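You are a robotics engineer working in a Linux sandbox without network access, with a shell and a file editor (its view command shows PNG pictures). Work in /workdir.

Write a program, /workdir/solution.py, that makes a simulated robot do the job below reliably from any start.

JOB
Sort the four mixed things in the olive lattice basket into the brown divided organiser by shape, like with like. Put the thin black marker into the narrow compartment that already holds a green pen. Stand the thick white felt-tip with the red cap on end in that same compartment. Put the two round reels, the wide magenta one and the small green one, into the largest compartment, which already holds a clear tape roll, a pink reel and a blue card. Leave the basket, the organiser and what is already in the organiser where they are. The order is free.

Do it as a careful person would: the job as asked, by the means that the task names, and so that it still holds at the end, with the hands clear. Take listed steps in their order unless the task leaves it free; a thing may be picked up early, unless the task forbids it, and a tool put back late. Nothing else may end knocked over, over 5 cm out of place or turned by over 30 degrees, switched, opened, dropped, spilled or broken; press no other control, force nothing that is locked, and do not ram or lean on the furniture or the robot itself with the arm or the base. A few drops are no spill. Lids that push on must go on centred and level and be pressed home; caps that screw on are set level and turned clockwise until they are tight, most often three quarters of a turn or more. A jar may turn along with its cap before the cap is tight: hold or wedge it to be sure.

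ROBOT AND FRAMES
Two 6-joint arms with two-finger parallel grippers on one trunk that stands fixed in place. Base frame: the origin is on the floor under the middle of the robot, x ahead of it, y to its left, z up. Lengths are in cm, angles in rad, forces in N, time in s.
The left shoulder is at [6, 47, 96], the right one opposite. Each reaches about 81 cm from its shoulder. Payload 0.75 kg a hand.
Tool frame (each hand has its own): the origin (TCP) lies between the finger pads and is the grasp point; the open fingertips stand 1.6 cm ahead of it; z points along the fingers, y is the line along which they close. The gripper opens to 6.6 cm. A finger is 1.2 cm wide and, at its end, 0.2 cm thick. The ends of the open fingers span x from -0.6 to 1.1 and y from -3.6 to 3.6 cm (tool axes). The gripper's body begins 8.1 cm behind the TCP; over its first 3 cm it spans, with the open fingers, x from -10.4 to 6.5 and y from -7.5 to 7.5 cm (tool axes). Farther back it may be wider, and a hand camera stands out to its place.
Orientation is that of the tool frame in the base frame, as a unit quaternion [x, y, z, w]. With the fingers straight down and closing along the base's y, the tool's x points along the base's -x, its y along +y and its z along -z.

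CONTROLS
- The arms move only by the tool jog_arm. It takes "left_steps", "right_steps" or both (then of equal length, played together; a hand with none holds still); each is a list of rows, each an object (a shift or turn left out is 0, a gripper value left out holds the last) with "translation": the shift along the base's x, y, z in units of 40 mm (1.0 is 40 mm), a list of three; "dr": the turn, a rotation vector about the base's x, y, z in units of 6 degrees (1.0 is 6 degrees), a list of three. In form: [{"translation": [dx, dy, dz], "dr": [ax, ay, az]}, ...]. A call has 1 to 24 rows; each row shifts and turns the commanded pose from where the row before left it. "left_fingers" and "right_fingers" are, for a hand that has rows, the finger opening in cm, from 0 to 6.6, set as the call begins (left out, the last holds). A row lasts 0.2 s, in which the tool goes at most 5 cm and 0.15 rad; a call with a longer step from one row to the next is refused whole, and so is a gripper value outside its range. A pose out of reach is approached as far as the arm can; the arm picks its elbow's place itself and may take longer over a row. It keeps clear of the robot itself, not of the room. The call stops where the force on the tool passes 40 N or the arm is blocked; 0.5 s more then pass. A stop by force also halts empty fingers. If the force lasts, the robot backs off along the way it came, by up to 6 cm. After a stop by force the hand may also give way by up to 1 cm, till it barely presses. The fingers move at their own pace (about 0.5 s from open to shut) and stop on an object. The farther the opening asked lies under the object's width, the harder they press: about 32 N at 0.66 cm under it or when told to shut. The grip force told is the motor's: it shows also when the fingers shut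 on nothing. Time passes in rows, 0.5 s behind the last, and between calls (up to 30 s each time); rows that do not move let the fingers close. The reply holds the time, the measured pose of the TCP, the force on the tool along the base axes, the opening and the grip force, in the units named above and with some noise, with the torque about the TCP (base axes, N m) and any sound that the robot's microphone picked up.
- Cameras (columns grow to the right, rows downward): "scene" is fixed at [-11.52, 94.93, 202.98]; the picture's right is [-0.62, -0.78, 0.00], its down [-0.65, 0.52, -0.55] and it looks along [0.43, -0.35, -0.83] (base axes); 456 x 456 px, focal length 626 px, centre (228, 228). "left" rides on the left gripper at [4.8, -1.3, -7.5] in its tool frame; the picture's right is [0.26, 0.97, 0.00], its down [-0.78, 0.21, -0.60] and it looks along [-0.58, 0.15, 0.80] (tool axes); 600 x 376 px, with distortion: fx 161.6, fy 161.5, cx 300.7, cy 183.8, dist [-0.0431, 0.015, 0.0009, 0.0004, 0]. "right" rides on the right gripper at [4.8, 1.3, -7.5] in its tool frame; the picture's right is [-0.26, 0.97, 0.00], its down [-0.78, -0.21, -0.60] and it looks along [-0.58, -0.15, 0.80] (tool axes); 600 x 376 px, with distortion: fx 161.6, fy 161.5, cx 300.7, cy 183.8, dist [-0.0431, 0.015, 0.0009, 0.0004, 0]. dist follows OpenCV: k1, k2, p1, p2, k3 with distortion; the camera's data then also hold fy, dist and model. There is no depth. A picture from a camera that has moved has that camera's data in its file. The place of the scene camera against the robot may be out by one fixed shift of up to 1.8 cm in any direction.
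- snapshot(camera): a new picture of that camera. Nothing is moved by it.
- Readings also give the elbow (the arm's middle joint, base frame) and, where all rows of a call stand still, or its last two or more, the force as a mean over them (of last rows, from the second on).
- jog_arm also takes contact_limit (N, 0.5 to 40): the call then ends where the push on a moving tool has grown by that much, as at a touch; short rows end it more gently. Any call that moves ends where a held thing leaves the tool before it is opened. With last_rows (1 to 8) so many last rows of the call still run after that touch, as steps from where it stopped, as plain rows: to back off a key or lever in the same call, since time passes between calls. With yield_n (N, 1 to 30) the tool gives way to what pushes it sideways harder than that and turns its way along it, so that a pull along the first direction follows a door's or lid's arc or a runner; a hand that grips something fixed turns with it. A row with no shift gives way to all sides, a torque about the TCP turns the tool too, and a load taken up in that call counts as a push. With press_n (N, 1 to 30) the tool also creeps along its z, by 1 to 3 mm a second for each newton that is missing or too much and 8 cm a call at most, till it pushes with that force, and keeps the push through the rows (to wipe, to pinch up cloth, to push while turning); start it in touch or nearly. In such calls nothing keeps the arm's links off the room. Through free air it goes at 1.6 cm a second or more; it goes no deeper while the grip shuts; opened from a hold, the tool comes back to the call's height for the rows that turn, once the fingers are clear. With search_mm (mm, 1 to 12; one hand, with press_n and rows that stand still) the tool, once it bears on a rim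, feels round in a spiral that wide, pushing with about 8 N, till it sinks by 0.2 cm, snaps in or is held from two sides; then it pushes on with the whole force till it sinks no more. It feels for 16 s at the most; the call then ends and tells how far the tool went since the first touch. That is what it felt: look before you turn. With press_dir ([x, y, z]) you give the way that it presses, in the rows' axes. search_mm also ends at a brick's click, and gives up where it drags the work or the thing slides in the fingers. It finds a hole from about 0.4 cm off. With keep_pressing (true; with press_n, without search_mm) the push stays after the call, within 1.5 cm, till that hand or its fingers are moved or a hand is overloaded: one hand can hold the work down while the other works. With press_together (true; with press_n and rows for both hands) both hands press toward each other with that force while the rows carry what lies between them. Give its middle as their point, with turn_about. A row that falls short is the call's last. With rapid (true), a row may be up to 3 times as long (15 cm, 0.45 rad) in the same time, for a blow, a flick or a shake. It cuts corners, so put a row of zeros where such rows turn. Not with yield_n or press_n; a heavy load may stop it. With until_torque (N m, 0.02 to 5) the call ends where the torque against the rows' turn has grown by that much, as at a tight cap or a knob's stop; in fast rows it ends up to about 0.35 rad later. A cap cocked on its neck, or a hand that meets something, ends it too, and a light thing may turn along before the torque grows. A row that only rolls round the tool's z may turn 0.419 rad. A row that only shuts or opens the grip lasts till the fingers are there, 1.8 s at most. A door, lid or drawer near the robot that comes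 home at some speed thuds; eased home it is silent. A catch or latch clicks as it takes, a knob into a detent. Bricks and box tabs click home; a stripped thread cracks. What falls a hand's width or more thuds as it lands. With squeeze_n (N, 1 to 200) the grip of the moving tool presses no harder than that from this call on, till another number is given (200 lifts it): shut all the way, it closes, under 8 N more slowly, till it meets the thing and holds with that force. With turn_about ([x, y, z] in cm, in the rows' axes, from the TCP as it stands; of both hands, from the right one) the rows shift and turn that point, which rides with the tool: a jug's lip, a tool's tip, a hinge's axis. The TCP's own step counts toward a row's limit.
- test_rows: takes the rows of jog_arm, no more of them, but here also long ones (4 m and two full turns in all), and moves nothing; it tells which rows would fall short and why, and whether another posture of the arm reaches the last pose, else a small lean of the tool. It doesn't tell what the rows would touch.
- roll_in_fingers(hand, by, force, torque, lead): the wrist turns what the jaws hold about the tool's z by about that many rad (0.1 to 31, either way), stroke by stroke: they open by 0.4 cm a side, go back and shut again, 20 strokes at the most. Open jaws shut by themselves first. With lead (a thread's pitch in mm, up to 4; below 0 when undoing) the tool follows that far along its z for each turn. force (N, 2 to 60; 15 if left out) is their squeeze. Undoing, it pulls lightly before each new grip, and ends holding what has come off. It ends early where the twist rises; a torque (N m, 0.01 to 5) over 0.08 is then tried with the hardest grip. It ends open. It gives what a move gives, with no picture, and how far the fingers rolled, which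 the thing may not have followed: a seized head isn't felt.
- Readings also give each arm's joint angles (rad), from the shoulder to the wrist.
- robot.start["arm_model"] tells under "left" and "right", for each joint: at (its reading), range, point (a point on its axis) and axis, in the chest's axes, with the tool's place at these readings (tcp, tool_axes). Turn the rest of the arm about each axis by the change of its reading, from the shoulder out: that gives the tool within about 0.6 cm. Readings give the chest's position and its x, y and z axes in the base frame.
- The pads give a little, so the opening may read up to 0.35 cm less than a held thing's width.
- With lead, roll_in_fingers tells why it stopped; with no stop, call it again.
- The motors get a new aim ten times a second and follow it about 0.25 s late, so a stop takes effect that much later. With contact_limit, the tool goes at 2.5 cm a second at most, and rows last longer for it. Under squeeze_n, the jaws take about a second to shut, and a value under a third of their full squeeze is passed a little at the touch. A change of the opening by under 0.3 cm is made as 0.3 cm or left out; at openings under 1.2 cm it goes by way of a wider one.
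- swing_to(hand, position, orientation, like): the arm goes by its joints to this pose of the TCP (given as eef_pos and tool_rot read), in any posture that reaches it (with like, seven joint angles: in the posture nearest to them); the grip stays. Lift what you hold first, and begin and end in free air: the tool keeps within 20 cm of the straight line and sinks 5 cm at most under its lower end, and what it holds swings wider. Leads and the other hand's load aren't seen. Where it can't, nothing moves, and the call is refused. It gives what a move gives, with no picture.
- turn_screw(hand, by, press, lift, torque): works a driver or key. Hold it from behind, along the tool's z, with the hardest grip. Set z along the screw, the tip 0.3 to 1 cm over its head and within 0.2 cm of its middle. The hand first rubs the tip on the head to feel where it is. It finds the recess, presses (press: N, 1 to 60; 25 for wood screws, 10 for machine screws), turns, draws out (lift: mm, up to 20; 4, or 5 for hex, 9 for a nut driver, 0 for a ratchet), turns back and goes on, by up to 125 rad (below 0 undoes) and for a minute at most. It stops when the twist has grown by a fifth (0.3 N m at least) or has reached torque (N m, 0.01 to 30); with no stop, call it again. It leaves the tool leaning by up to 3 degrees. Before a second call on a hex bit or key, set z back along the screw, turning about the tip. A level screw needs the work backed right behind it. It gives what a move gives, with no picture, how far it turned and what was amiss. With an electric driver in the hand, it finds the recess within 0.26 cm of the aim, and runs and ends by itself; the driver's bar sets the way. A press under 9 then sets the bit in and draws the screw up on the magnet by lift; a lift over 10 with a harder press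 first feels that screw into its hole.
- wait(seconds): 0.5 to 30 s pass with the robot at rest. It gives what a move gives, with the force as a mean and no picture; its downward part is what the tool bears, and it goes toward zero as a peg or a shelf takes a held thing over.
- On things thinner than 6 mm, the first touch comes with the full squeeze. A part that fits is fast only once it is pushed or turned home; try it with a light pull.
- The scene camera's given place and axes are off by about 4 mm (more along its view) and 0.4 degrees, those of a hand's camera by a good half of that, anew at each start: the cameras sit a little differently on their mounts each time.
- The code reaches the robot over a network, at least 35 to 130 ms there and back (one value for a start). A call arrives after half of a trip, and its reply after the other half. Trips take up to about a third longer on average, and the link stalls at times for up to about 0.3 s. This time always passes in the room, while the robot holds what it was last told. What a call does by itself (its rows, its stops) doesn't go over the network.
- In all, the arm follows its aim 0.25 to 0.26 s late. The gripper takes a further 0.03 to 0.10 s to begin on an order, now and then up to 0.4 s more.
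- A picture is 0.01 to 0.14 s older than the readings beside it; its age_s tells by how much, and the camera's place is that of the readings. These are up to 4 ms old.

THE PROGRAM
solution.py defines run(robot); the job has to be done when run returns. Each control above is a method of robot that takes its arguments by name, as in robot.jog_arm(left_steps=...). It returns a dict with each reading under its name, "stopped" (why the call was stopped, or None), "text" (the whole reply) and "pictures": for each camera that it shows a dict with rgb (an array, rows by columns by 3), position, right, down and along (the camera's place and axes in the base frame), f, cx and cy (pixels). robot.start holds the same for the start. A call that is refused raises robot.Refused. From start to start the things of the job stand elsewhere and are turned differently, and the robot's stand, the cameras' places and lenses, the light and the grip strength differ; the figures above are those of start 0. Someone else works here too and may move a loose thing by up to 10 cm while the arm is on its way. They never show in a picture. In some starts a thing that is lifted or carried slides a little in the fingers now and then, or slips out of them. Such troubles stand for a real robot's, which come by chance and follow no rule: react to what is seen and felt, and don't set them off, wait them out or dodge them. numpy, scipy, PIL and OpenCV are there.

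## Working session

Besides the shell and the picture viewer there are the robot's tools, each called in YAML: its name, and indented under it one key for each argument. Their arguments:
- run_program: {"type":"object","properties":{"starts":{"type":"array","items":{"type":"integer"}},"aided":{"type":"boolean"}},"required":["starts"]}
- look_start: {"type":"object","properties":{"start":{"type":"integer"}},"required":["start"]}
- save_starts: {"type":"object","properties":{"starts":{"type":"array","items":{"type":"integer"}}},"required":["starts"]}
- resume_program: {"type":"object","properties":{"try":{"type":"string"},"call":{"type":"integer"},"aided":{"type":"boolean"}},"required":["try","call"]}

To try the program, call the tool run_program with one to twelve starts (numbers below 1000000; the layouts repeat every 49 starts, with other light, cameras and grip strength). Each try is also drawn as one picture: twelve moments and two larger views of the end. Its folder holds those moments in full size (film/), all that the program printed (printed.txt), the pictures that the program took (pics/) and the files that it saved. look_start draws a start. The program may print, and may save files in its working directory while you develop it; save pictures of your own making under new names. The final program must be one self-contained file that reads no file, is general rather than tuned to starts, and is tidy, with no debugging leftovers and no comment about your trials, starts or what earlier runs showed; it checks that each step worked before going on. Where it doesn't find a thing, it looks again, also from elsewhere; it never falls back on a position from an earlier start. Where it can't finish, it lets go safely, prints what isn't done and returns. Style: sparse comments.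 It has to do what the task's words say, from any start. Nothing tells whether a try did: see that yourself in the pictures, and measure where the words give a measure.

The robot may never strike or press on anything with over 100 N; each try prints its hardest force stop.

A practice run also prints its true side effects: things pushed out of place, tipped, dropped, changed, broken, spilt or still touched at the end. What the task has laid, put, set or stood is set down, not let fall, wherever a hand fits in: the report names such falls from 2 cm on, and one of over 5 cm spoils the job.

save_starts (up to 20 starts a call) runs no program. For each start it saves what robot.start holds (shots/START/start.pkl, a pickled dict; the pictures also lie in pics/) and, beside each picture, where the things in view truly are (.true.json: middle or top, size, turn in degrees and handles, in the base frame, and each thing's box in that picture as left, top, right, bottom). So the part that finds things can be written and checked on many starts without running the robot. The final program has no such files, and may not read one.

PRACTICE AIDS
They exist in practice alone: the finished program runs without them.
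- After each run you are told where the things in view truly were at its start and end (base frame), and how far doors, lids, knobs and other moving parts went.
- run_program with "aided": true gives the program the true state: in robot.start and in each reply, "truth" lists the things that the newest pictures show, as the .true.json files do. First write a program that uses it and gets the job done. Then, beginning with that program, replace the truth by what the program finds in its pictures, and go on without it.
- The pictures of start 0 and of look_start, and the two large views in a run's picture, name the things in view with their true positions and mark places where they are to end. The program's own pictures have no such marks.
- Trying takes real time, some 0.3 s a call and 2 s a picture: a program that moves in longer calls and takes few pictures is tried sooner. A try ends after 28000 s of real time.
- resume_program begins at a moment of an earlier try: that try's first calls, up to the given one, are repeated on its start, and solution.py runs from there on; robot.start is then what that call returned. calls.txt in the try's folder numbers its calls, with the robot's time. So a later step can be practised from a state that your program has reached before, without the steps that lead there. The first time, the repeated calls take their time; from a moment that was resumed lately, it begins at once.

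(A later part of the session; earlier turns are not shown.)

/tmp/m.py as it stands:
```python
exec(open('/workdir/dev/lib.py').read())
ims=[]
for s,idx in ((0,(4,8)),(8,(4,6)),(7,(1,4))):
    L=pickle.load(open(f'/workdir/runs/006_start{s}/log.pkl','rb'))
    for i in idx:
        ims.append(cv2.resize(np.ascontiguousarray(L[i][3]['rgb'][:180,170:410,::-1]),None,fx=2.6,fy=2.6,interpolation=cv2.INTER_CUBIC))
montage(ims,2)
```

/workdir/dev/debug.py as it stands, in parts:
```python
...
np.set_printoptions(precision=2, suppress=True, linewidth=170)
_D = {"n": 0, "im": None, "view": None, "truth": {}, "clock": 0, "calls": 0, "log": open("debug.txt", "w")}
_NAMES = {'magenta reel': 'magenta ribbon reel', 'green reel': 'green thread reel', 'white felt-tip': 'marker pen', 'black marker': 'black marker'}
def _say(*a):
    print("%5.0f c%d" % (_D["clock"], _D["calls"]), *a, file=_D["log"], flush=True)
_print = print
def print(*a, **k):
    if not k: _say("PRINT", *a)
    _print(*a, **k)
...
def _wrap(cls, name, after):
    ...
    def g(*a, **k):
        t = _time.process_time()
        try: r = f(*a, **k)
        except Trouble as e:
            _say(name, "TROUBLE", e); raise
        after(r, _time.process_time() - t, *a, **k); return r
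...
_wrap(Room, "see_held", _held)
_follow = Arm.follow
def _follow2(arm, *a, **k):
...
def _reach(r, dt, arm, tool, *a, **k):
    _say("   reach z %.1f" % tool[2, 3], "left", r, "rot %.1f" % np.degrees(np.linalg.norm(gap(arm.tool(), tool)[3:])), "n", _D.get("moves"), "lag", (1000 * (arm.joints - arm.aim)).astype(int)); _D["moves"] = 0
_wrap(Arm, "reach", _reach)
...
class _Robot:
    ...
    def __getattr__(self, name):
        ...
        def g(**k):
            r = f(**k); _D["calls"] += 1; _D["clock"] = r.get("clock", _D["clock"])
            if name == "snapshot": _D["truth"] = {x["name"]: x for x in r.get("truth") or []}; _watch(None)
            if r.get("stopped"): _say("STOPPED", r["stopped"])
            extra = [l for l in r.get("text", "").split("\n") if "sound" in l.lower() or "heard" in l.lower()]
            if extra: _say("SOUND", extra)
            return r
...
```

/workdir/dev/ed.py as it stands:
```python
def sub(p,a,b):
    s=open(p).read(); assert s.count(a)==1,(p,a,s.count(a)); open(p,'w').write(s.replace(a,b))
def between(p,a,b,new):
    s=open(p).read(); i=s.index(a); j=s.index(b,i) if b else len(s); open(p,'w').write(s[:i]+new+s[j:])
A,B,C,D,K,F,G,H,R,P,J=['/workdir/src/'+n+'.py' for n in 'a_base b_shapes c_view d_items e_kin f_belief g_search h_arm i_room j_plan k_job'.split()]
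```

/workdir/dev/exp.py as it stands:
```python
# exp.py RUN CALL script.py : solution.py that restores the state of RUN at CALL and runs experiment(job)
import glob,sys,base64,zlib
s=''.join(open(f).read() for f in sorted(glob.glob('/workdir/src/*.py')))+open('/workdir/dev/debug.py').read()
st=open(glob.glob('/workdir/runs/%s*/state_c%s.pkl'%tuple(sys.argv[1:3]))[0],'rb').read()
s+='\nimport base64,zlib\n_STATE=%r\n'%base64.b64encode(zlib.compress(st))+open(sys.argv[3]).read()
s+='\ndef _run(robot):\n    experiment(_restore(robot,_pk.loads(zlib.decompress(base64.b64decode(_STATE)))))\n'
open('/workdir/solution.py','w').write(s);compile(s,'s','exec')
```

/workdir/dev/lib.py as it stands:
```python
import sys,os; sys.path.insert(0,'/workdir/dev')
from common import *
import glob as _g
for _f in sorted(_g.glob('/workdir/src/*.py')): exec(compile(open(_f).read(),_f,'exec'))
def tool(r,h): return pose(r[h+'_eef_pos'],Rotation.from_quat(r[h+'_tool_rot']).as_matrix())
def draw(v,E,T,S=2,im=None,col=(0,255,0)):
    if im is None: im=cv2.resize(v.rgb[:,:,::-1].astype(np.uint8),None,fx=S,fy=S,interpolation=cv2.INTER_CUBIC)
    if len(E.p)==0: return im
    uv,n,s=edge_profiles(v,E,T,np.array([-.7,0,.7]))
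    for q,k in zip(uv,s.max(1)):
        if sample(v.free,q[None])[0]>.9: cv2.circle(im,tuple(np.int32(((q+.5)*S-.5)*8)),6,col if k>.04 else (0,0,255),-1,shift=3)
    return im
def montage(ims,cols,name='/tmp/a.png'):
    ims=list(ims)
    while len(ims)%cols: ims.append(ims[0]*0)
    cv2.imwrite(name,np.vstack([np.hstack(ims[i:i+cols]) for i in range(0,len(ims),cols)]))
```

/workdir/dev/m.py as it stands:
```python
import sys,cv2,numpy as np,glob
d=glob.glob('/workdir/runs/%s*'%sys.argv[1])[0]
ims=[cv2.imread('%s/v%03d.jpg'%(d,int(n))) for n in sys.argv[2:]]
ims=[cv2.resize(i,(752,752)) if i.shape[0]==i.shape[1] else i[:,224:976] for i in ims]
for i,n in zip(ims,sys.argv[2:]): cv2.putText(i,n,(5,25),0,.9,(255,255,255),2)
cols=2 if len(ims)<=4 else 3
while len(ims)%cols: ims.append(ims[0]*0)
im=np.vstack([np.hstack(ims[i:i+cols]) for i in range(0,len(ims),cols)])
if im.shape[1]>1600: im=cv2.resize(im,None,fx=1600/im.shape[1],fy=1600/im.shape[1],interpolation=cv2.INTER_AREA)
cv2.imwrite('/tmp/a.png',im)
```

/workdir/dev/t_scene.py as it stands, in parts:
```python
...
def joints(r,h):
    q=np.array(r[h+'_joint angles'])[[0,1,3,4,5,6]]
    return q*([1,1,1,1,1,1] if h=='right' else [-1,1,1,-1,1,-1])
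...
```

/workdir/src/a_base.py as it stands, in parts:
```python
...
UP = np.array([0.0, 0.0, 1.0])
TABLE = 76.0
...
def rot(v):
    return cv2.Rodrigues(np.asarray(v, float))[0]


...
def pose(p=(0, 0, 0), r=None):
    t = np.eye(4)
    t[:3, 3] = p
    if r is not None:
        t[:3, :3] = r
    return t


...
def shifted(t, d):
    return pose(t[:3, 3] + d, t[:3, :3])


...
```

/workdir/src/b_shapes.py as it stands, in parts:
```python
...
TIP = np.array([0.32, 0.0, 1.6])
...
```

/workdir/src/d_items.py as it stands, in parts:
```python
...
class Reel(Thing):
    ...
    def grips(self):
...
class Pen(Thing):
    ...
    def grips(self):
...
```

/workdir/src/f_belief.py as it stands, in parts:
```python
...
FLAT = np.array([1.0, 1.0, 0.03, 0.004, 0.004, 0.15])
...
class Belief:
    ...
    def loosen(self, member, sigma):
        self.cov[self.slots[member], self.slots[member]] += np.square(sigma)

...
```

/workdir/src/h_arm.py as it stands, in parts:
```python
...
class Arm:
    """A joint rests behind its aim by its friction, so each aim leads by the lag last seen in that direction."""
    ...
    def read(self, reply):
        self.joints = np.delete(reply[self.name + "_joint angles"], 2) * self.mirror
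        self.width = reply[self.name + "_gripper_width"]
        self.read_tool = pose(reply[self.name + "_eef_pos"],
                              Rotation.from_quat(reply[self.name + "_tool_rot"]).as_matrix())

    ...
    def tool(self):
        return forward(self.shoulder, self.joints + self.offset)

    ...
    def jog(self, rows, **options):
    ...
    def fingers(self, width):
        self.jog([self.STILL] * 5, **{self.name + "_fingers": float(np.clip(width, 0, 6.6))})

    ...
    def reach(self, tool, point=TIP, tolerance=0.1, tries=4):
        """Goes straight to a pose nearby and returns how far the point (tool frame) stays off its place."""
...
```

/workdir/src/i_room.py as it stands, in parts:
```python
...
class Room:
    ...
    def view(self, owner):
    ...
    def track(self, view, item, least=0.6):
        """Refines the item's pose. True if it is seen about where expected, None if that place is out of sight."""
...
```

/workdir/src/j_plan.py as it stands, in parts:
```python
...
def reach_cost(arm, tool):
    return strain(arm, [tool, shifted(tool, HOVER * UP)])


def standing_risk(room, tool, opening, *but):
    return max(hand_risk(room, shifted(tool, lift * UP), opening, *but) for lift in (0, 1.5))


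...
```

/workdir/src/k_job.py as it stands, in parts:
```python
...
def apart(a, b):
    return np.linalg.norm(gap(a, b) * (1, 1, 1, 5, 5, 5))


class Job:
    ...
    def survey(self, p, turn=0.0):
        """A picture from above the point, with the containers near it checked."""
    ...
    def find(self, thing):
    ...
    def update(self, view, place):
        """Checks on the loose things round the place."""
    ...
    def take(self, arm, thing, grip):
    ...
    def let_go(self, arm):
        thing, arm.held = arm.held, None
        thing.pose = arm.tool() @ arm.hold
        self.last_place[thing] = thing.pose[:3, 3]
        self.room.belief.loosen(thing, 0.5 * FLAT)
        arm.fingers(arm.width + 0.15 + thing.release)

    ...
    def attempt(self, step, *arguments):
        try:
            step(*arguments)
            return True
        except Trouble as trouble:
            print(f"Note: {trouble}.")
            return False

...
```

View /tmp/a.png

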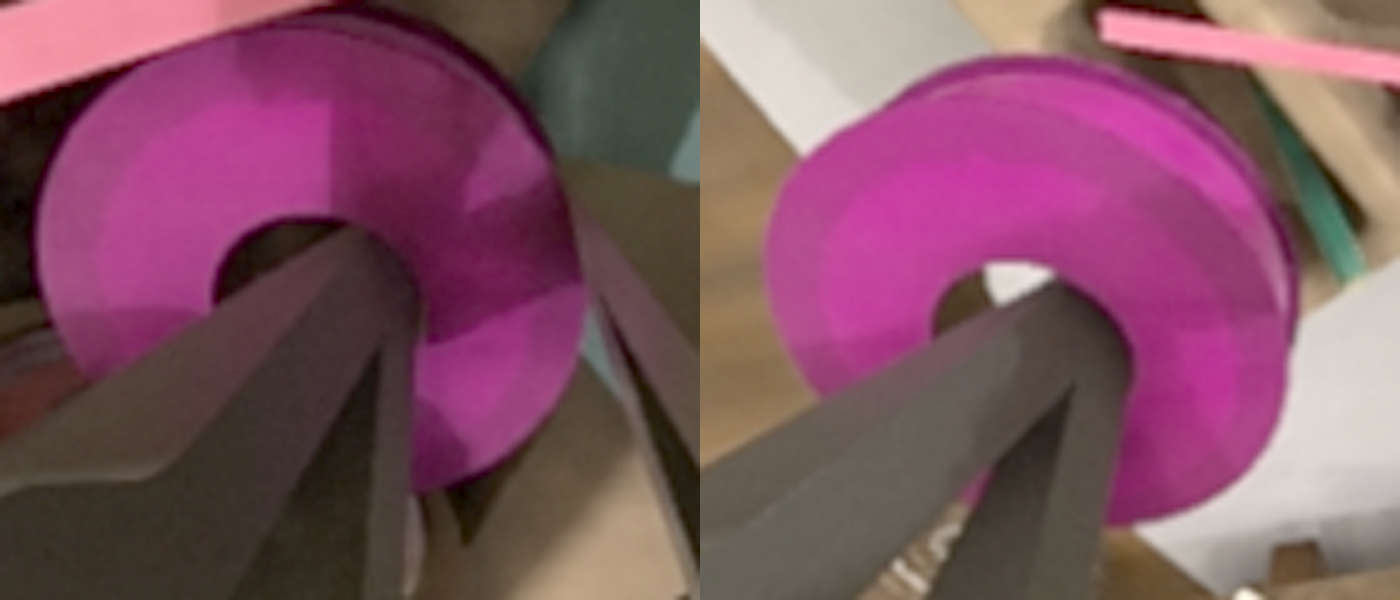

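```bash
cd /workdir && awk '$1>=176 && $1<=352' runs/012_start2/debug.txt | cut -c1-215 | grep -v "STATE\|fingers\|track [bwo][ah]" 
```

```text
  176 c98 VIEW 17 right [ 48.81 -11.44  95.25]
  176 c98    track organiser True [0.98] [47.33 -6.75 76.  ]  off [ 1.42 -0.25  0.11 -2.46 -0.44 -0.32] 0.2s
  176 c98    find_settled magenta reel True [1.0, 0.99] [48.52 -7.92 77.39] err [-0.08  0.28 -0.01] tilt 0.2/0 off [ 1.41 -0.25  0.11 -2.47 -0.43 -0.33] 0.4s
  176 c98 CHECK [('magenta', (array([-1.47, -0.7 ,  0.8 ]), 'yaw', 167.0, 'tilt', 0))]
  183 c100 TRAVEL left [39.79 16.71 95.  ] z [ 0. -0. -1.] q [-0.74  0.35  1.45  0.05  1.31 -0.04] left [-0.    0.01 -0.29]
  183 c101 VIEW 18 left [39.76 16.73 95.3 ]
  183 c101    track green reel True [1.0] [39.82 16.74 77.3 ] err [-0.68 -0.26 -0.  ] tilt 0.0/0 off [ 0.7  -0.1  -0.42 -2.99  1.55  2.23] 0.1s
  183 c101    track black marker True [0.97] [50.09 14.5  76.83] err [-0.91 -0.5   0.03] tilt 0.0/0 off [ 0.6  -0.1  -0.5  -3.03  1.56  2.51] 0.1s
  183 c101 GRIP green reel 4.4 left [39.8  16.22 78.56] z [-0.    0.25 -0.97] 4.6 1.8s
  189 c102 TRAVEL left [39.8  16.22 85.56] z [-0.    0.25 -0.97] q [-0.82  0.61  1.4   0.23  1.31  0.66] left [0.03 0.04 0.24]
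  191 c103    reach z 85.6 left [0.01 0.07 0.28] rot 0.6 n 0 lag [ 2  9  9 -2  0  1]
  191 c104 VIEW 19 left [39.76 16.26 85.28]
  191 c104    track green reel True [0.99] [39.81 16.65 77.3 ] err [-0.69 -0.35 -0.  ] tilt 0.0/0 off [ 0.5  -0.16 -0.54 -3.37  1.62  2.56] 0.1s
  193 c105    reach z 81.6 left [-0.26  0.19 -0.16] rot 0.4 n 1 lag [-1  9 -6 -4  3  8]
  193 c106 VIEW 20 left [40.07 16.18 81.7 ]
  193 c106    track green reel True [1.0] [39.84 16.66 77.29] err [-0.66 -0.34 -0.01] tilt 0.0/0 off [ 0.34 -0.07 -0.48 -3.16  1.61  2.84] 0.1s
  195 c107    reach z 80.0 left [ 0.1   0.04 -0.07] rot 0.5 n 1 lag [ 1  5 -2 -1  1  0]
  198 c110    reach z 78.6 left [ 0.07 -0.01  0.02] rot 0.6 n 3 lag [-2 10 13  0 -5 -3]
  203 c112    reach z 85.6 left [ 0.14 -0.02  0.45] rot 0.6 n 1 lag [ 0 46 12  0 -4  0]
  203 c113 VIEW 21 left [39.71 16.37 85.15]
  203 c113    held True 1.00 was [ 0.07 -0.    1.3 ] [ 0.25 -0.   -0.97] now [-0.03  0.01  1.3 ] [ 0.26 -0.   -0.97] w 3.08 err [-0.69 -0.43 -0.01] tilt 0.1/0
  203 c113 TAKEN green reel
  203 c113 PLAN cost 4.1 tilt 34 z [-0.56  0.   -0.83] [[-2.0, 0.3, 11.0], [-2.0, 0.3, 8.8], [-2.0, 0.3, 7.0], [-2.8, -0.1, 4.7]]
  212 c115 TRAVEL left [47.42 -8.08 88.12] z [ 0.17 -0.54 -0.83] q [-0.87  1.    0.67 -0.22  0.91 -2.69] left [-0.04 -0.11  0.31]
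  212 c116 VIEW 22 left [47.57 -7.9  87.79]
  212 c116    held True 0.99 was [-0.03  0.01  1.3 ] [ 0.26 -0.   -0.97] now [-0.1   0.04  1.29] [ 0.26 -0.   -0.97] w 3.08 err [-0.67 -0.32 -0.13] tilt 19.3/20
  212 c116    track organiser True [0.91] [47.41 -6.81 76.  ]  off [ 0.65 -0.29 -0.4  -2.12  1.79  1.61] 0.2s
  216 c119    reach z 88.1 left [-0.   -0.01  0.05] rot 0.4 n 3 lag [-2 53 -8  0  9  0]
  222 c123    reach z 85.9 left [-0.12  0.11 -0.16] rot 0.7 n 4 lag [-4 56  0  1 -1 -2]
  222 c124 VIEW 23 left [47.78 -8.29 86.06]
  222 c124    held True 1.00 was [-0.1   0.04  1.29] [ 0.26 -0.   -0.97] now [-0.11  0.04  1.3 ] [ 0.26 -0.   -0.97] w 3.08 err [-0.26 -0.03  0.03] tilt 20.1/21
  222 c124    track organiser True [0.92] [47.4  -6.81 76.  ]  off [ 0.68 -0.22 -0.34 -2.04  1.9   1.52] 0.2s
  226 c126    reach z 85.9 left [-0.03  0.02 -0.  ] rot 0.1 n 2 lag [ 1 13  8  0 -3  0]
  231 c130    reach z 85.0 left [-0.   -0.08  0.03] rot 0.2 n 4 lag [-1 51 10 -1 -6  2]
  236 c134    reach z 84.1 left [ 0.05  0.07 -0.21] rot 0.4 n 4 lag [ 0 53  1  4 -4  2]
  236 c135 VIEW 24 left [47.61 -8.23 84.36]
  236 c135    held True 1.00 was [-0.11  0.04  1.3 ] [ 0.26 -0.   -0.97] now [-0.1   0.06  1.3 ] [ 0.25 -0.   -0.97] w 3.08 err [-0.16  0.13 -0.16] tilt 20.1/21
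  236 c135    track organiser True [0.91] [47.41 -6.8  76.  ]  off [ 0.65 -0.18 -0.38 -2.14  1.89  1.48] 0.2s
  242 c139    reach z 84.1 left [0.03 0.15 0.05] rot 0.4 n 4 lag [ 0 12 11  5 -5  0]
  245 c141    reach z 83.2 left [ 0.05  0.11 -0.  ] rot 0.3 n 2 lag [  0   8  22   1 -13   2]
  249 c144 STOPPED stopped in row 5 (left hand): the force on the tool passed its limit at 40 N (the readings are from after the stop); the commanded pose is now the measured one
  249 c144 reach TROUBLE the arm was stopped (stopped in row 5 (left hand): the force on the tool passed its limit at 40 N (the readings are from after the stop); the commanded pose is now the measured one)
  249 c144 descend TROUBLE the arm was stopped (stopped in row 5 (left hand): the force on the tool passed its limit at 40 N (the readings are from after the stop); the commanded pose is now the measured one)
  249 c144 PRINT Note: the arm was stopped (stopped in row 5 (left hand): the force on the tool passed its limit at 40 N (the readings are from after the stop); the commanded pose is now the measured one).
  252 c145    reach z 88.4 left [-0.43  0.7  -3.79] rot 3.2 n 4 lag [   0   73 -108   -1   49  -12]
  252 c145 LAYBY 5.1 [42.95 10.77 78.83] 1.9s
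  264 c148 TRAVEL left [42.95 10.77 82.83] z [-0.02  0.25 -0.97] q [-0.85  0.88  0.99  0.2   1.45  0.63] left [-0.07  0.01  0.2 ]
  264 c149 VIEW 25 left [42.97 10.87 82.6 ]
  264 c149    held True 0.94 was [-0.1   0.06  1.3 ] [ 0.25 -0.   -0.97] now [-0.12  0.08  1.3 ] [ 0.26  0.   -0.97] w 3.08 err [-0.16  0.09  0.12] tilt 0.2/1
  267 c151    reach z 80.1 left [-0.04  0.03  0.  ] rot 0.2 n 2 lag [ 0  9 -1 -3 -1  2]
  270 c153    reach z 78.7 left [0.06 0.01 0.25] rot 0.3 n 2 lag [ 1 10  0  0  0  1]
  271 c154 LET GO [18.84 -0.89  0.89]
  274 c155    reach z 83.7 left [ 0.17 -0.1  -0.18] rot 0.8 n 1 lag [ 0 48 14 -3 -3 -2]
  276 c156 TRAVEL left [42.96 10.98 95.  ] z [ 0. -0. -1.] q [-0.78  0.59  1.08  0.06  1.46 -0.03] left [ 0.13 -0.04  0.16]
  278 c158 VIEW 26 left [42.77 11.18 95.11]
  278 c158    track green reel True [1.0] [42.71 10.92 77.16] err [-0.69 -0.48 -0.14] tilt 0.6/0 off [ 0.54 -0.05 -0.39 -2.96  1.35  2.35] 0.1s
  278 c158    track black marker True [1.0] [50.28 14.55 76.83] err [-0.72 -0.45  0.03] tilt 0.0/0 off [ 0.52 -0.05 -0.43 -2.8   1.38  2.56] 0.1s
  278 c158 GRIP green reel 5.1 left [42.63 10.82 78.58] z [-0.18 -0.18 -0.97] 4.0 1.8s
  285 c159 TRAVEL left [42.63 10.82 85.58] z [-0.18 -0.18 -0.97] q [-0.69  0.69  1.24 -0.22  1.23  1.72] left [-0.23  0.07 -0.06]
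  287 c160    reach z 85.6 left [-0.22  0.03  0.13] rot 0.2 n 0 lag [-3 12 -3  6  0 -3]
  287 c161 VIEW 27 left [42.87 10.94 85.42]
  287 c161    track green reel True [0.99] [42.78 10.98 77.16] err [-0.62 -0.42 -0.14] tilt 0.6/0 off [ 0.44 -0.05 -0.38 -2.93  1.52  2.5 ] 0.1s
  289 c162    reach z 81.6 left [0.12 0.04 0.09] rot 0.2 n 1 lag [-3  9  0  8 -2 -9]
  289 c163 VIEW 28 left [42.53 10.94 81.44]
  289 c163    track green reel True [0.97] [42.77 10.98 77.15] err [-0.63 -0.42 -0.15] tilt 0.6/0 off [ 0.35 -0.08 -0.07 -2.96  1.05  2.47] 0.1s
  293 c166    reach z 80.0 left [ 0.   -0.02  0.04] rot 0.3 n 3 lag [-1  7  0 -1  0  7]
  295 c167    reach z 78.6 left [-0.01  0.05  0.  ] rot 0.4 n 1 lag [ 0  7  1  2 -2 -2]
  299 c169    reach z 85.6 left [ 0.15 -0.18  0.21] rot 0.7 n 1 lag [ 1 47 16  1 -6 -2]
  299 c170 VIEW 29 left [42.5  11.15 85.34]
  299 c170    held True 0.78 was [0.6  0.   1.31] [-0.25  0.   -0.97] now [ 0.58 -0.02  1.28] [-0.25 -0.01 -0.97] w 3.00 err [-0.65 -0.35 -0.14] tilt 0.2/1
  299 c170 TAKEN green reel
  299 c170 PLAN cost 4.1 tilt 34 z [-0.56  0.   -0.83] [[-1.9, 0.2, 11.0], [-1.9, 0.2, 8.8], [-1.9, 0.2, 7.0], [-2.5, -0.1, 4.7]]
  304 c171 TRAVEL left [47.78 -8.44 88.41] z [ 0.16 -0.54 -0.83] q [-0.86  1.05  0.55 -0.23  0.99  0.46] left [ 0.08 -0.13  0.25]
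  304 c172 VIEW 30 left [47.64 -8.23 88.13]
  304 c172    held True 0.95 was [ 0.58 -0.02  1.28] [-0.25 -0.01 -0.97] now [ 0.73 -0.04  0.84] [-0.14 -0.02 -0.99] w 3.00 err [-0.84 -0.2   0.03] tilt 25.5/19
  304 c172    track organiser True [0.56, 0.91] [47.12 -7.68 76.  ]  off [ 0.4  -0.33 -0.05 -2.83  0.72  2.62] 0.4s
  310 c176    reach z 88.1 left [-0.07 -0.01 -0.05] rot 0.3 n 4 lag [ 3 53  4  5  0 -3]
  315 c180    reach z 85.9 left [ 0.02  0.11 -0.13] rot 0.4 n 4 lag [ 0  8 15  3 -9 -1]
  315 c181 VIEW 31 left [47.53 -9.69 85.96]
  315 c181    held True 0.81 was [ 0.73 -0.04  0.84] [-0.14 -0.02 -0.99] now [ 0.74 -0.04  0.83] [-0.14 -0.02 -0.99] w 3.00 err [-0.55 -0.17  0.46] tilt 26.5/20
  315 c181    track organiser True [0.9] [47.14 -7.7  76.  ]  off [ 0.34 -0.25 -0.08 -2.87  0.81  2.51] 0.1s
  318 c183    reach z 85.9 left [-0.05 -0.07  0.01] rot 0.3 n 2 lag [ 1 17  2  2  4  1]
  323 c187    reach z 85.0 left [ 0.03 -0.03  0.07] rot 0.2 n 4 lag [ 1 47 17  0 -6  0]
  326 c189    reach z 84.1 left [-0.06  0.07  0.03] rot 0.3 n 2 lag [ 1 18 -2  6  8  1]
  326 c190 VIEW 32 left [47.62 -9.7  84.02]
  326 c190    held True 0.71 was [ 0.74 -0.04  0.83] [-0.14 -0.02 -0.99] now [ 0.74 -0.04  0.82] [-0.14 -0.02 -0.99] w 3.00 err [-0.66 -0.17  0.32] tilt 26.5/20
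  326 c190    track organiser True [0.85, 0.85] [47.16 -7.65 76.  ]  off [ 0.27 -0.28 -0.08 -2.71  0.9   2.57] 0.4s
  326 c190    reach z 84.1 left [0.02 0.05 0.04] rot 0.5 n 0 lag [  1   3  29   4 -12   6]
  332 c194    reach z 83.2 left [-0.39  0.29 -0.89] rot 1.5 n 4 lag [ 2 53 -3  4  3 -2]
  334 c196    reach z 84.1 left [ 0.2  -0.   -0.07] rot 0.4 n 2 lag [ 0 49  8  4  0  0]
  337 c198    reach z 85.0 left [-0.2   0.03 -0.89] rot 0.6 n 2 lag [-2 47  6  4  5  3]
  337 c198    reach z 85.9 left [-0.19  0.03  0.01] rot 0.6 n 0 lag [-2 47  6  4  5  3]
  339 c199    reach z 88.1 left [-0.02 -0.01  0.27] rot 0.3 n 1 lag [  4  32 -29   1  23   3]
  339 c199 DESCEND False
  339 c200 VIEW 33 left [47.6  -9.58 87.84]
  339 c200    held True 0.94 was [ 0.74 -0.04  0.82] [-0.14 -0.02 -0.99] now [ 0.73 -0.04  0.82] [-0.14 -0.02 -0.99] w 3.00 err [-0.68 -0.15  0.25] tilt 26.3/20
  339 c200    track organiser True [0.86, 0.86] [47.15 -7.63 75.99]  off [ 0.27 -0.34 -0.05 -2.67  0.8   2.51] 0.3s
  339 c200 PLAN cost 6.7 tilt 34 z [-0.56  0.   -0.83] [[-2.3, 0.2, 11.4], [-2.3, 0.2, 9.1], [-2.5, 0.2, 7.3], [-2.6, -0.3, 6.4]]
  348 c202 TRAVEL left [47.31 -8.92 87.62] z [ 0.15 -0.54 -0.83] q [-0.87  1.05  0.55 -0.24  0.98 -2.67] left [ 0.03  0.26 -1.42]
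  348 c203 VIEW 34 left [47.35 -9.14 89.06]
  348 c203    held True 0.89 was [ 0.73 -0.04  0.82] [-0.14 -0.02 -0.99] now [0.32 0.03 1.59] [-0.17 -0.07 -0.98] w 3.00 err [-0.65 -0.49 -0.45] tilt 45.6/50
  348 c203    track organiser True [0.97] [47.14 -7.61 75.99]  off [ 0.17 -0.28 -0.16 -2.48  0.52  2.77] 0.2s
  348 c203 DESCEND False
  348 c204 VIEW 35 left [47.38 -9.26 89.1 ]
  348 c204    held True 0.91 was [0.32 0.03 1.59] [-0.17 -0.07 -0.98] now [0.31 0.04 1.6 ] [-0.17 -0.07 -0.98] w 3.00 err [-0.63 -0.61 -0.42] tilt 45.8/50
  348 c204    track organiser True [0.98] [47.14 -7.6  75.99]  off [ 0.16 -0.28 -0.19 -2.44  0.57  2.75] 0.2s
  348 c204 PLAN cost 5.3 tilt 34 z [-0.56  0.   -0.83] [[-2.0, 0.2, 11.1], [-2.0, 0.2, 8.9], [-2.0, 0.2, 7.1], [-2.8, -0.3, 4.4]]
  350 c205 STOPPED stopped in row 4 (left hand): the force on the tool passed its limit at 40 N (the readings are from after the stop); the commanded pose is now the measured one
  350 c205 travel TROUBLE the arm was stopped (stopped in row 4 (left hand): the force on the tool passed its limit at 40 N (the readings are from after the stop); the commanded pose is now the measured one)
  350 c205 PRINT Note: the arm was stopped (stopped in row 4 (left hand): the force on the tool passed its limit at 40 N (the readings are from after the stop); the commanded pose is now the measured one).
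  350 c205 LAYBY 5.7 [43.03 10.93 79.18] 1.7s
```

```bash
cd /workdir && head -5 runs/012_start2/calls.txt | cut -c1-400; grep -n -i "stop\|force" runs/012_start2/calls.txt | head -5 | cut -c1-400; python dev/m.py 012_start2 24 29 30 32 34 35
```

```text
1 2.0 s snapshot
2 8.7 s swing_to
3 11.7 s jog_arm
4 11.8 s snapshot
5 15.1 s jog_arm
```

View /tmp/a.png

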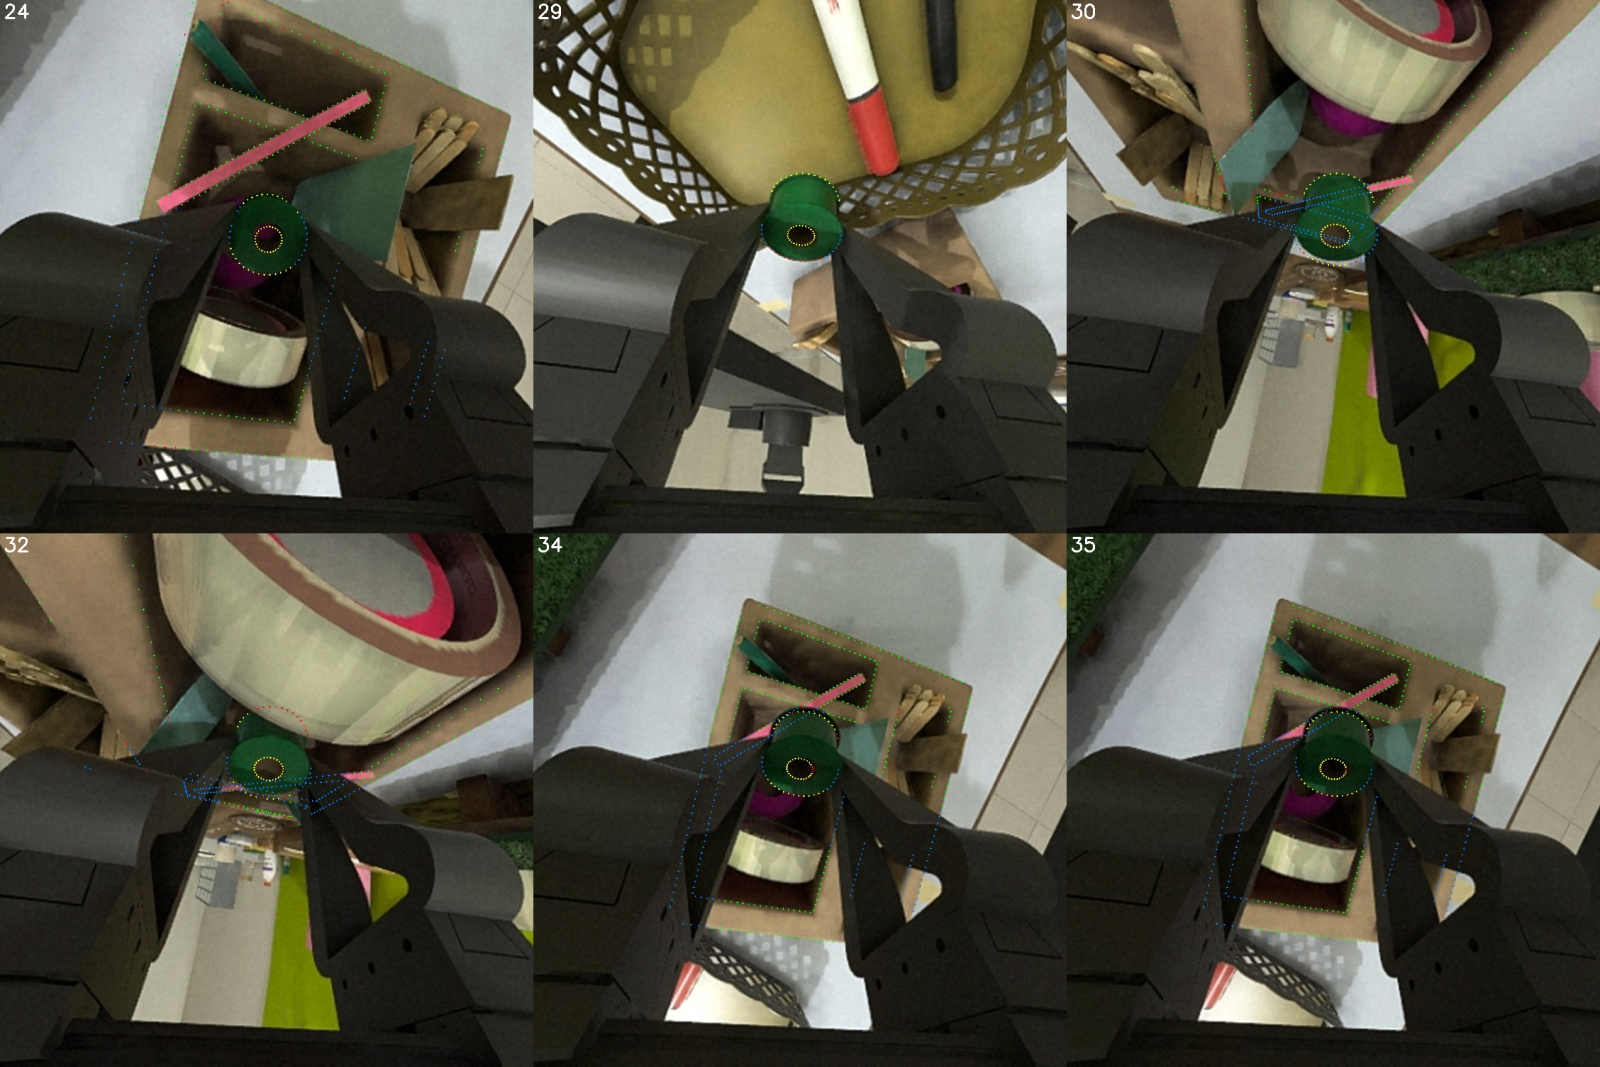

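```bash
cd /workdir && python - <<'E'
exec(open('dev/ed.py').read())
DB='/workdir/dev/debug.py'
sub(DB,'''            if r.get("stopped"): _say("STOPPED", r["stopped"])''','''            if name == "jog_arm":
                h = "left" if "left_steps" in k else "right"
                _D["force"] = np.array(r[h + "_ft_force"])
                _print(_D["calls"], h, *r[h + "_joint angles"], *r[h + "_ft_force"], *r[h + "_ft_torque"], *_D["arms"][h].aim, file=_D["forces"], flush=True)
            if r.get("stopped"): _say("STOPPED", r["stopped"], r["text"][-600:] if "force" not in r["stopped"] else "")''')
sub(DB,'''"log": open("debug.txt", "w")}''','''"log": open("debug.txt", "w"), "forces": open("forces.txt", "w"), "arms": {}, "force": np.zeros(3)}''')
sub(DB,'''_follow = Arm.follow''','''_wrap(Arm, "__init__", lambda r, dt, arm, *a: _D["arms"].update({arm.name: arm}))
_follow = Arm.follow''')
sub(DB,'''"lag", (1000 * (arm.joints - arm.aim)).astype(int)); _D["moves"] = 0''','''"lag", (1000 * (arm.joints - arm.aim)).astype(int), "F %.0f q3 %.2f" % (np.linalg.norm(_D["force"]), arm.joints[2])); _D["moves"] = 0''')
E
cat > /tmp/e1.py <<'E'
def experiment(job):
    room = job.room; thing = room.things[0]; arm = room.arms[1]
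    job.update(job.survey(room.basket.pose[:3, 3]), room.basket.pose[:3, 3])
    def height():
        room.view(arm); x = _D["truth"].get("magenta ribbon reel"); return x["centre"][2] if x else -1
    cases = [(1.3, 200), (1.3, 10), (1.1, 200), (1.1, 10), (0.75, 200), (0.75, 10)] * 3
    for depth, squeeze in cases:
        try:
            type(thing).pinches = [(1.9, depth, 3.05, 2.1, 0), (-1.9, depth, 3.05, 2.1, 0)]
            grip = min(thing.grips(), key=lambda g: g.cost + reach_cost(arm, g.tool) + 0.02 * apart(g.tool, arm.tool()) + (standing_risk(room, g.tool, g.opening) if g.cost < 0.01 else 9))
            arm.jog([arm.STILL], squeeze_n=squeeze)
            job.take(arm, thing, grip)
            hold, w = arm.hold, arm.width
            arm.reach(shifted(grip.tool, 1.0 * UP), tolerance=0.3, tries=2)
            job.let_go(arm)
            arm.reach(shifted(grip.tool, 5 * UP), tolerance=1, tries=1)
            z = height()
            print("CASE", depth, squeeze, "depth %.2f" % (2.4 - hold[2, 3]), "w %.2f" % w, "z", z, "STUCK" if z > 78.5 else "")
            if z > 78.5:
                arm.fingers(5); print("  wide", height())
                if height() > 78.5:
                    for lift in (0.8, 0.4, 0.0, -0.3):
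                        t = shifted(grip.tool, lift * UP); side = np.sign(hold[1, 3])
                        t = t @ pose(TIP + (0, side * 2.5, 0)) @ pose(r=rot((0.25 * side, 0, 0))) @ pose(-TIP - (0, side * 2.5, 0))
                        t = shifted(t, -side * 1.5 * t[:3, 1])
                        arm.reach(shifted(t, 3 * UP), tolerance=0.3, tries=2); arm.reach(t, tolerance=0.2, tries=2); arm.reach(shifted(t, 4 * UP), tolerance=1, tries=1)
                        z = height(); print("  tilt", lift, z)
                        if z < 78.5: break
                    else:
                        return
            thing.pose = pose((*thing.pose[:2, 3], TABLE + 1.1))
            room.belief.loosen(thing, FLAT)
            if not room.track(room.view(arm), thing):
                job.find(thing)
        except Trouble as e:
            print("trouble", e); job.attempt(job.recover); job.find(thing)
E
python dev/exp.py 012_start7 6 /tmp/e1.py
```

```text
(no output)
```

resume_program:
  try: "runs/012_start7"
  call: 8
  aided: true

```text
start 7: the program ran to its end; ended at 468 s after 345 calls; force stops 0; side effects: none; picture: runs/013_start7/film.png
truly, at the start (base frame, cm): black marker middle [67.9, -53.7, 76.8], turned -135.0 degrees; organiser pen slot top [35.1, -82.2, 76.6], turned 69.0 degrees; marker pen middle [65.1, -50.9, 77.2], turned -135.0 degrees; magenta ribbon reel middle [58.9, -49.7, 77.1], turned -135.0 degrees; organiser big compartment top [39.2, -73.0, 76.6], turned 69.0 degrees; green thread reel middle [61.9, -44.9, 77.3], turned -135.0 degrees; craft stick middle [31.9, -65.0, 80.6], turned 65.0 degrees; craft stick middle [33.0, -65.5, 80.7], turned 65.0 degrees; craft stick middle [34.1, -65.9, 80.6],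 turned 65.0 degrees; narrow tape roll middle [40.4, -70.3, 80.6], turned 159.0 degrees; pink ribbon reel middle [40.4, -70.3, 80.2], turned 159.0 degrees; half stick middle [28.7, -71.1, 81.5], turned 65.0 degrees; half stick middle [29.5, -71.6, 81.4], turned 65.0 degrees; olive lattice basket middle [63.7, -49.5, 78.3], turned -135.0 degrees; long stick offcut middle [31.3, -72.5, 81.7], turned 65.0 degrees; half stick middle [29.3, -72.1, 81.3], turned 65.0 degrees
truly, at the end (base frame, cm): black marker middle [67.8, -53.8, 76.8], turned -135.0 degrees; organiser pen slot top [35.1, -82.2, 76.6], turned 69.0 degrees; marker pen middle [65.6, -51.5, 77.3], turned -132.0 degrees; magenta ribbon reel middle [59.7, -50.5, 77.1], turned -117.0 degrees; organiser big compartment top [39.2, -73.0, 76.6], turned 69.0 degrees; green thread reel middle [64.0, -47.1, 77.3], turned -138.0 degrees; olive lattice basket middle [63.6, -49.5, 78.3], turned -135.0 degrees; wood chip middle [66.5, -76.4, 83.8], turned -160.0 degrees; narrow tape roll middle [40.4, -70.3, 80.6], turned 159.0 degrees; pink ribbon reel middle [40.4, -70.3, 80.2], turned 159.0 degrees; craft stick middle [34.1, -65.9, 80.6], turned 65.0 degrees; craft stick middle [33.0, -65.5, 80.7], turned 65.0 degrees; pen stand with a star middle [92.0, -50.7, 80.2], turned -159.0 degrees; craft stick middle [31.9, -65.0, 80.6], turned 65.0 degrees; square stick pot middle [89.2, -62.7, 78.3], turned -178.0 degrees; brown desk organiser middle [35.0, -73.7, 79.3], turned 69.0 degrees
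CASE 1.3 200 depth 0.92 w 1.86 z 77.1 
CASE 1.3 10 depth 1.38 w 1.97 z 77.1 
CASE 1.1 200 depth 0.90 w 1.93 z 77.1 
CASE 1.1 10 depth 1.02 w 1.96 z 77.1 
CASE 0.75 200 depth 0.68 w 1.86 z 77.1 
CASE 0.75 10 depth 0.75 w 1.90 z 77.1 
CASE 1.3 200 depth 1.23 w 2.02 z 77.1 
CASE 1.3 10 depth 1.24 w 2.04 z 77.1 
CASE 1.1 200 depth 0.87 w 1.94 z 77.1 
CASE 1.1 10 depth 1.11 w 1.98 z 77.1 
CASE 0.75 200 depth 0.70 w 1.86 z 77.1 
CASE 0.75 10 depth 0.60 w 1.88 z 77.1 
CASE 1.3 200 depth 1.10 w 1.90 z 77.1 
CASE 1.3 10 depth 1.28 w 1.97 z 77.1 
CASE 1.1 200 depth 0.92 w 1.90 z 77.1 
CASE 1.1 10 depth 1.07 w 1.96 z 77.1 
CASE 0.75 200 depth 0.83 w 1.88 z 77.1 
CASE 0.75 10 depth 0.67 w 1.94 z 77.1
```

```bash
cd /workdir && cat > /tmp/e2.py <<'E'
def experiment(job):
    room = job.room; thing = room.things[0]; arm = room.arms[1]
    def height(tag):
        room.view(arm); x = _D["truth"].get("magenta ribbon reel"); print(tag, x and (x["centre"], x["tilt"]), arm.tool()[:3, 3], arm.width); return x["centre"][2] if x else -1
    height("before"); t0 = arm.tool()
    job.let_go(arm); height("open")
    for d in (0.5, 0.8, 1.1):
        arm.reach(shifted(t0, -d * UP), tolerance=0.15); height("down %.1f" % d)
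        arm.reach(shifted(t0, 0.5 * UP), tolerance=0.3, tries=2)
        if height("up") < 77.8: break
E
python dev/exp.py 012_start7 49 /tmp/e2.py
```

```text
(no output)
```

resume_program:
  try: "runs/012_start7"
  call: 49
  aided: true

```text
start 7: the program ran to its end; ended at 96 s after 16 calls; force stops 0; side effects: none; picture: runs/014_start7/film.png
truly, at the start (base frame, cm): black marker middle [67.9, -53.7, 76.8], turned -135.0 degrees; organiser pen slot top [35.1, -82.2, 76.6], turned 69.0 degrees; marker pen middle [65.1, -50.9, 77.2], turned -135.0 degrees; magenta ribbon reel middle [58.9, -49.7, 77.1], turned -135.0 degrees; organiser big compartment top [39.2, -73.0, 76.6], turned 69.0 degrees; green thread reel middle [61.9, -44.9, 77.3], turned -135.0 degrees; craft stick middle [31.9, -65.0, 80.6], turned 65.0 degrees; craft stick middle [33.0, -65.5, 80.7], turned 65.0 degrees; craft stick middle [34.1, -65.9, 80.6], turned 65.0 degrees; narrow tape roll middle [40.4, -70.3, 80.6], turned 159.0 degrees; pink ribbon reel middle [40.4, -70.3, 80.2], turned 159.0 degrees; half stick middle [28.7, -71.1, 81.5], turned 65.0 degrees; half stick middle [29.5, -71.6, 81.4], turned 65.0 degrees; olive lattice basket middle [63.7, -49.5, 78.3], turned -135.0 degrees; long stick offcut middle [31.3, -72.5, 81.7], turned 65.0 degrees; half stick middle [29.3, -72.1, 81.3], turned 65.0 degrees
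truly, at the end (base frame, cm): black marker middle [67.9, -53.7, 76.8], turned -135.0 degrees; organiser pen slot top [35.1, -82.2, 76.6], turned 69.0 degrees; marker pen middle [65.0, -50.9, 77.2], turned -135.0 degrees; magenta ribbon reel middle [38.9, -75.5, 77.4], turned -88.0 degrees; green thread reel middle [61.8, -44.9, 77.3], turned -135.0 degrees; blue card sheet middle [34.0, -75.7, 80.9], its own corners [[34.2, -78.5, 76.6], [36.3, -74.0, 76.6], [33.9, -72.8, 85.2], [32.0, -77.4, 85.3]], 39% lying open; pink ribbon middle [37.2, -78.8, 82.6], its own corners [[31.7, -80.8, 82.6], [31.9, -81.3, 82.6], [42.8, -76.9, 82.6], [42.6, -76.4, 82.6]], 100% lying open; brown desk organiser middle [35.0, -73.7, 79.3], turned 69.0 degrees; green pen middle [36.8, -82.1, 80.3], turned -24.0 degrees; pink ribbon reel middle [40.4, -70.3, 80.2], turned 159.0 degrees; narrow tape roll middle [40.5, -70.2, 80.6], turned 159.0 degrees; long stick offcut middle [31.0, -73.2, 81.5], turned 65.0 degrees; long stick offcut middle [31.3, -72.5, 81.7], turned 65.0 degrees; half stick middle [30.2, -72.5, 81.3], turned 65.0 degrees; half stick middle [29.9, -73.2, 81.0], turned 65.0 degrees; stick stub middle [28.8, -78.1, 81.2], turned -111.0 degrees
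before ([38.8, -75.5, 78.5], 11) [ 36.89 -75.86  80.28] 1.84
open ([39.1, -75.3, 78.4], 13) [ 36.94 -75.86  80.33] 2.64
down 0.5 ([39.0, -75.3, 78.0], 12) [ 36.87 -75.81  79.82] 2.64
up ([39.1, -75.3, 79.0], 12) [ 36.91 -75.83  80.9 ] 2.64
down 0.8 ([39.0, -75.4, 77.4], 0) [ 36.8  -75.81  79.37] 2.65
up ([38.9, -75.5, 77.4], 0) [ 37.07 -75.86  80.8 ] 2.64
```

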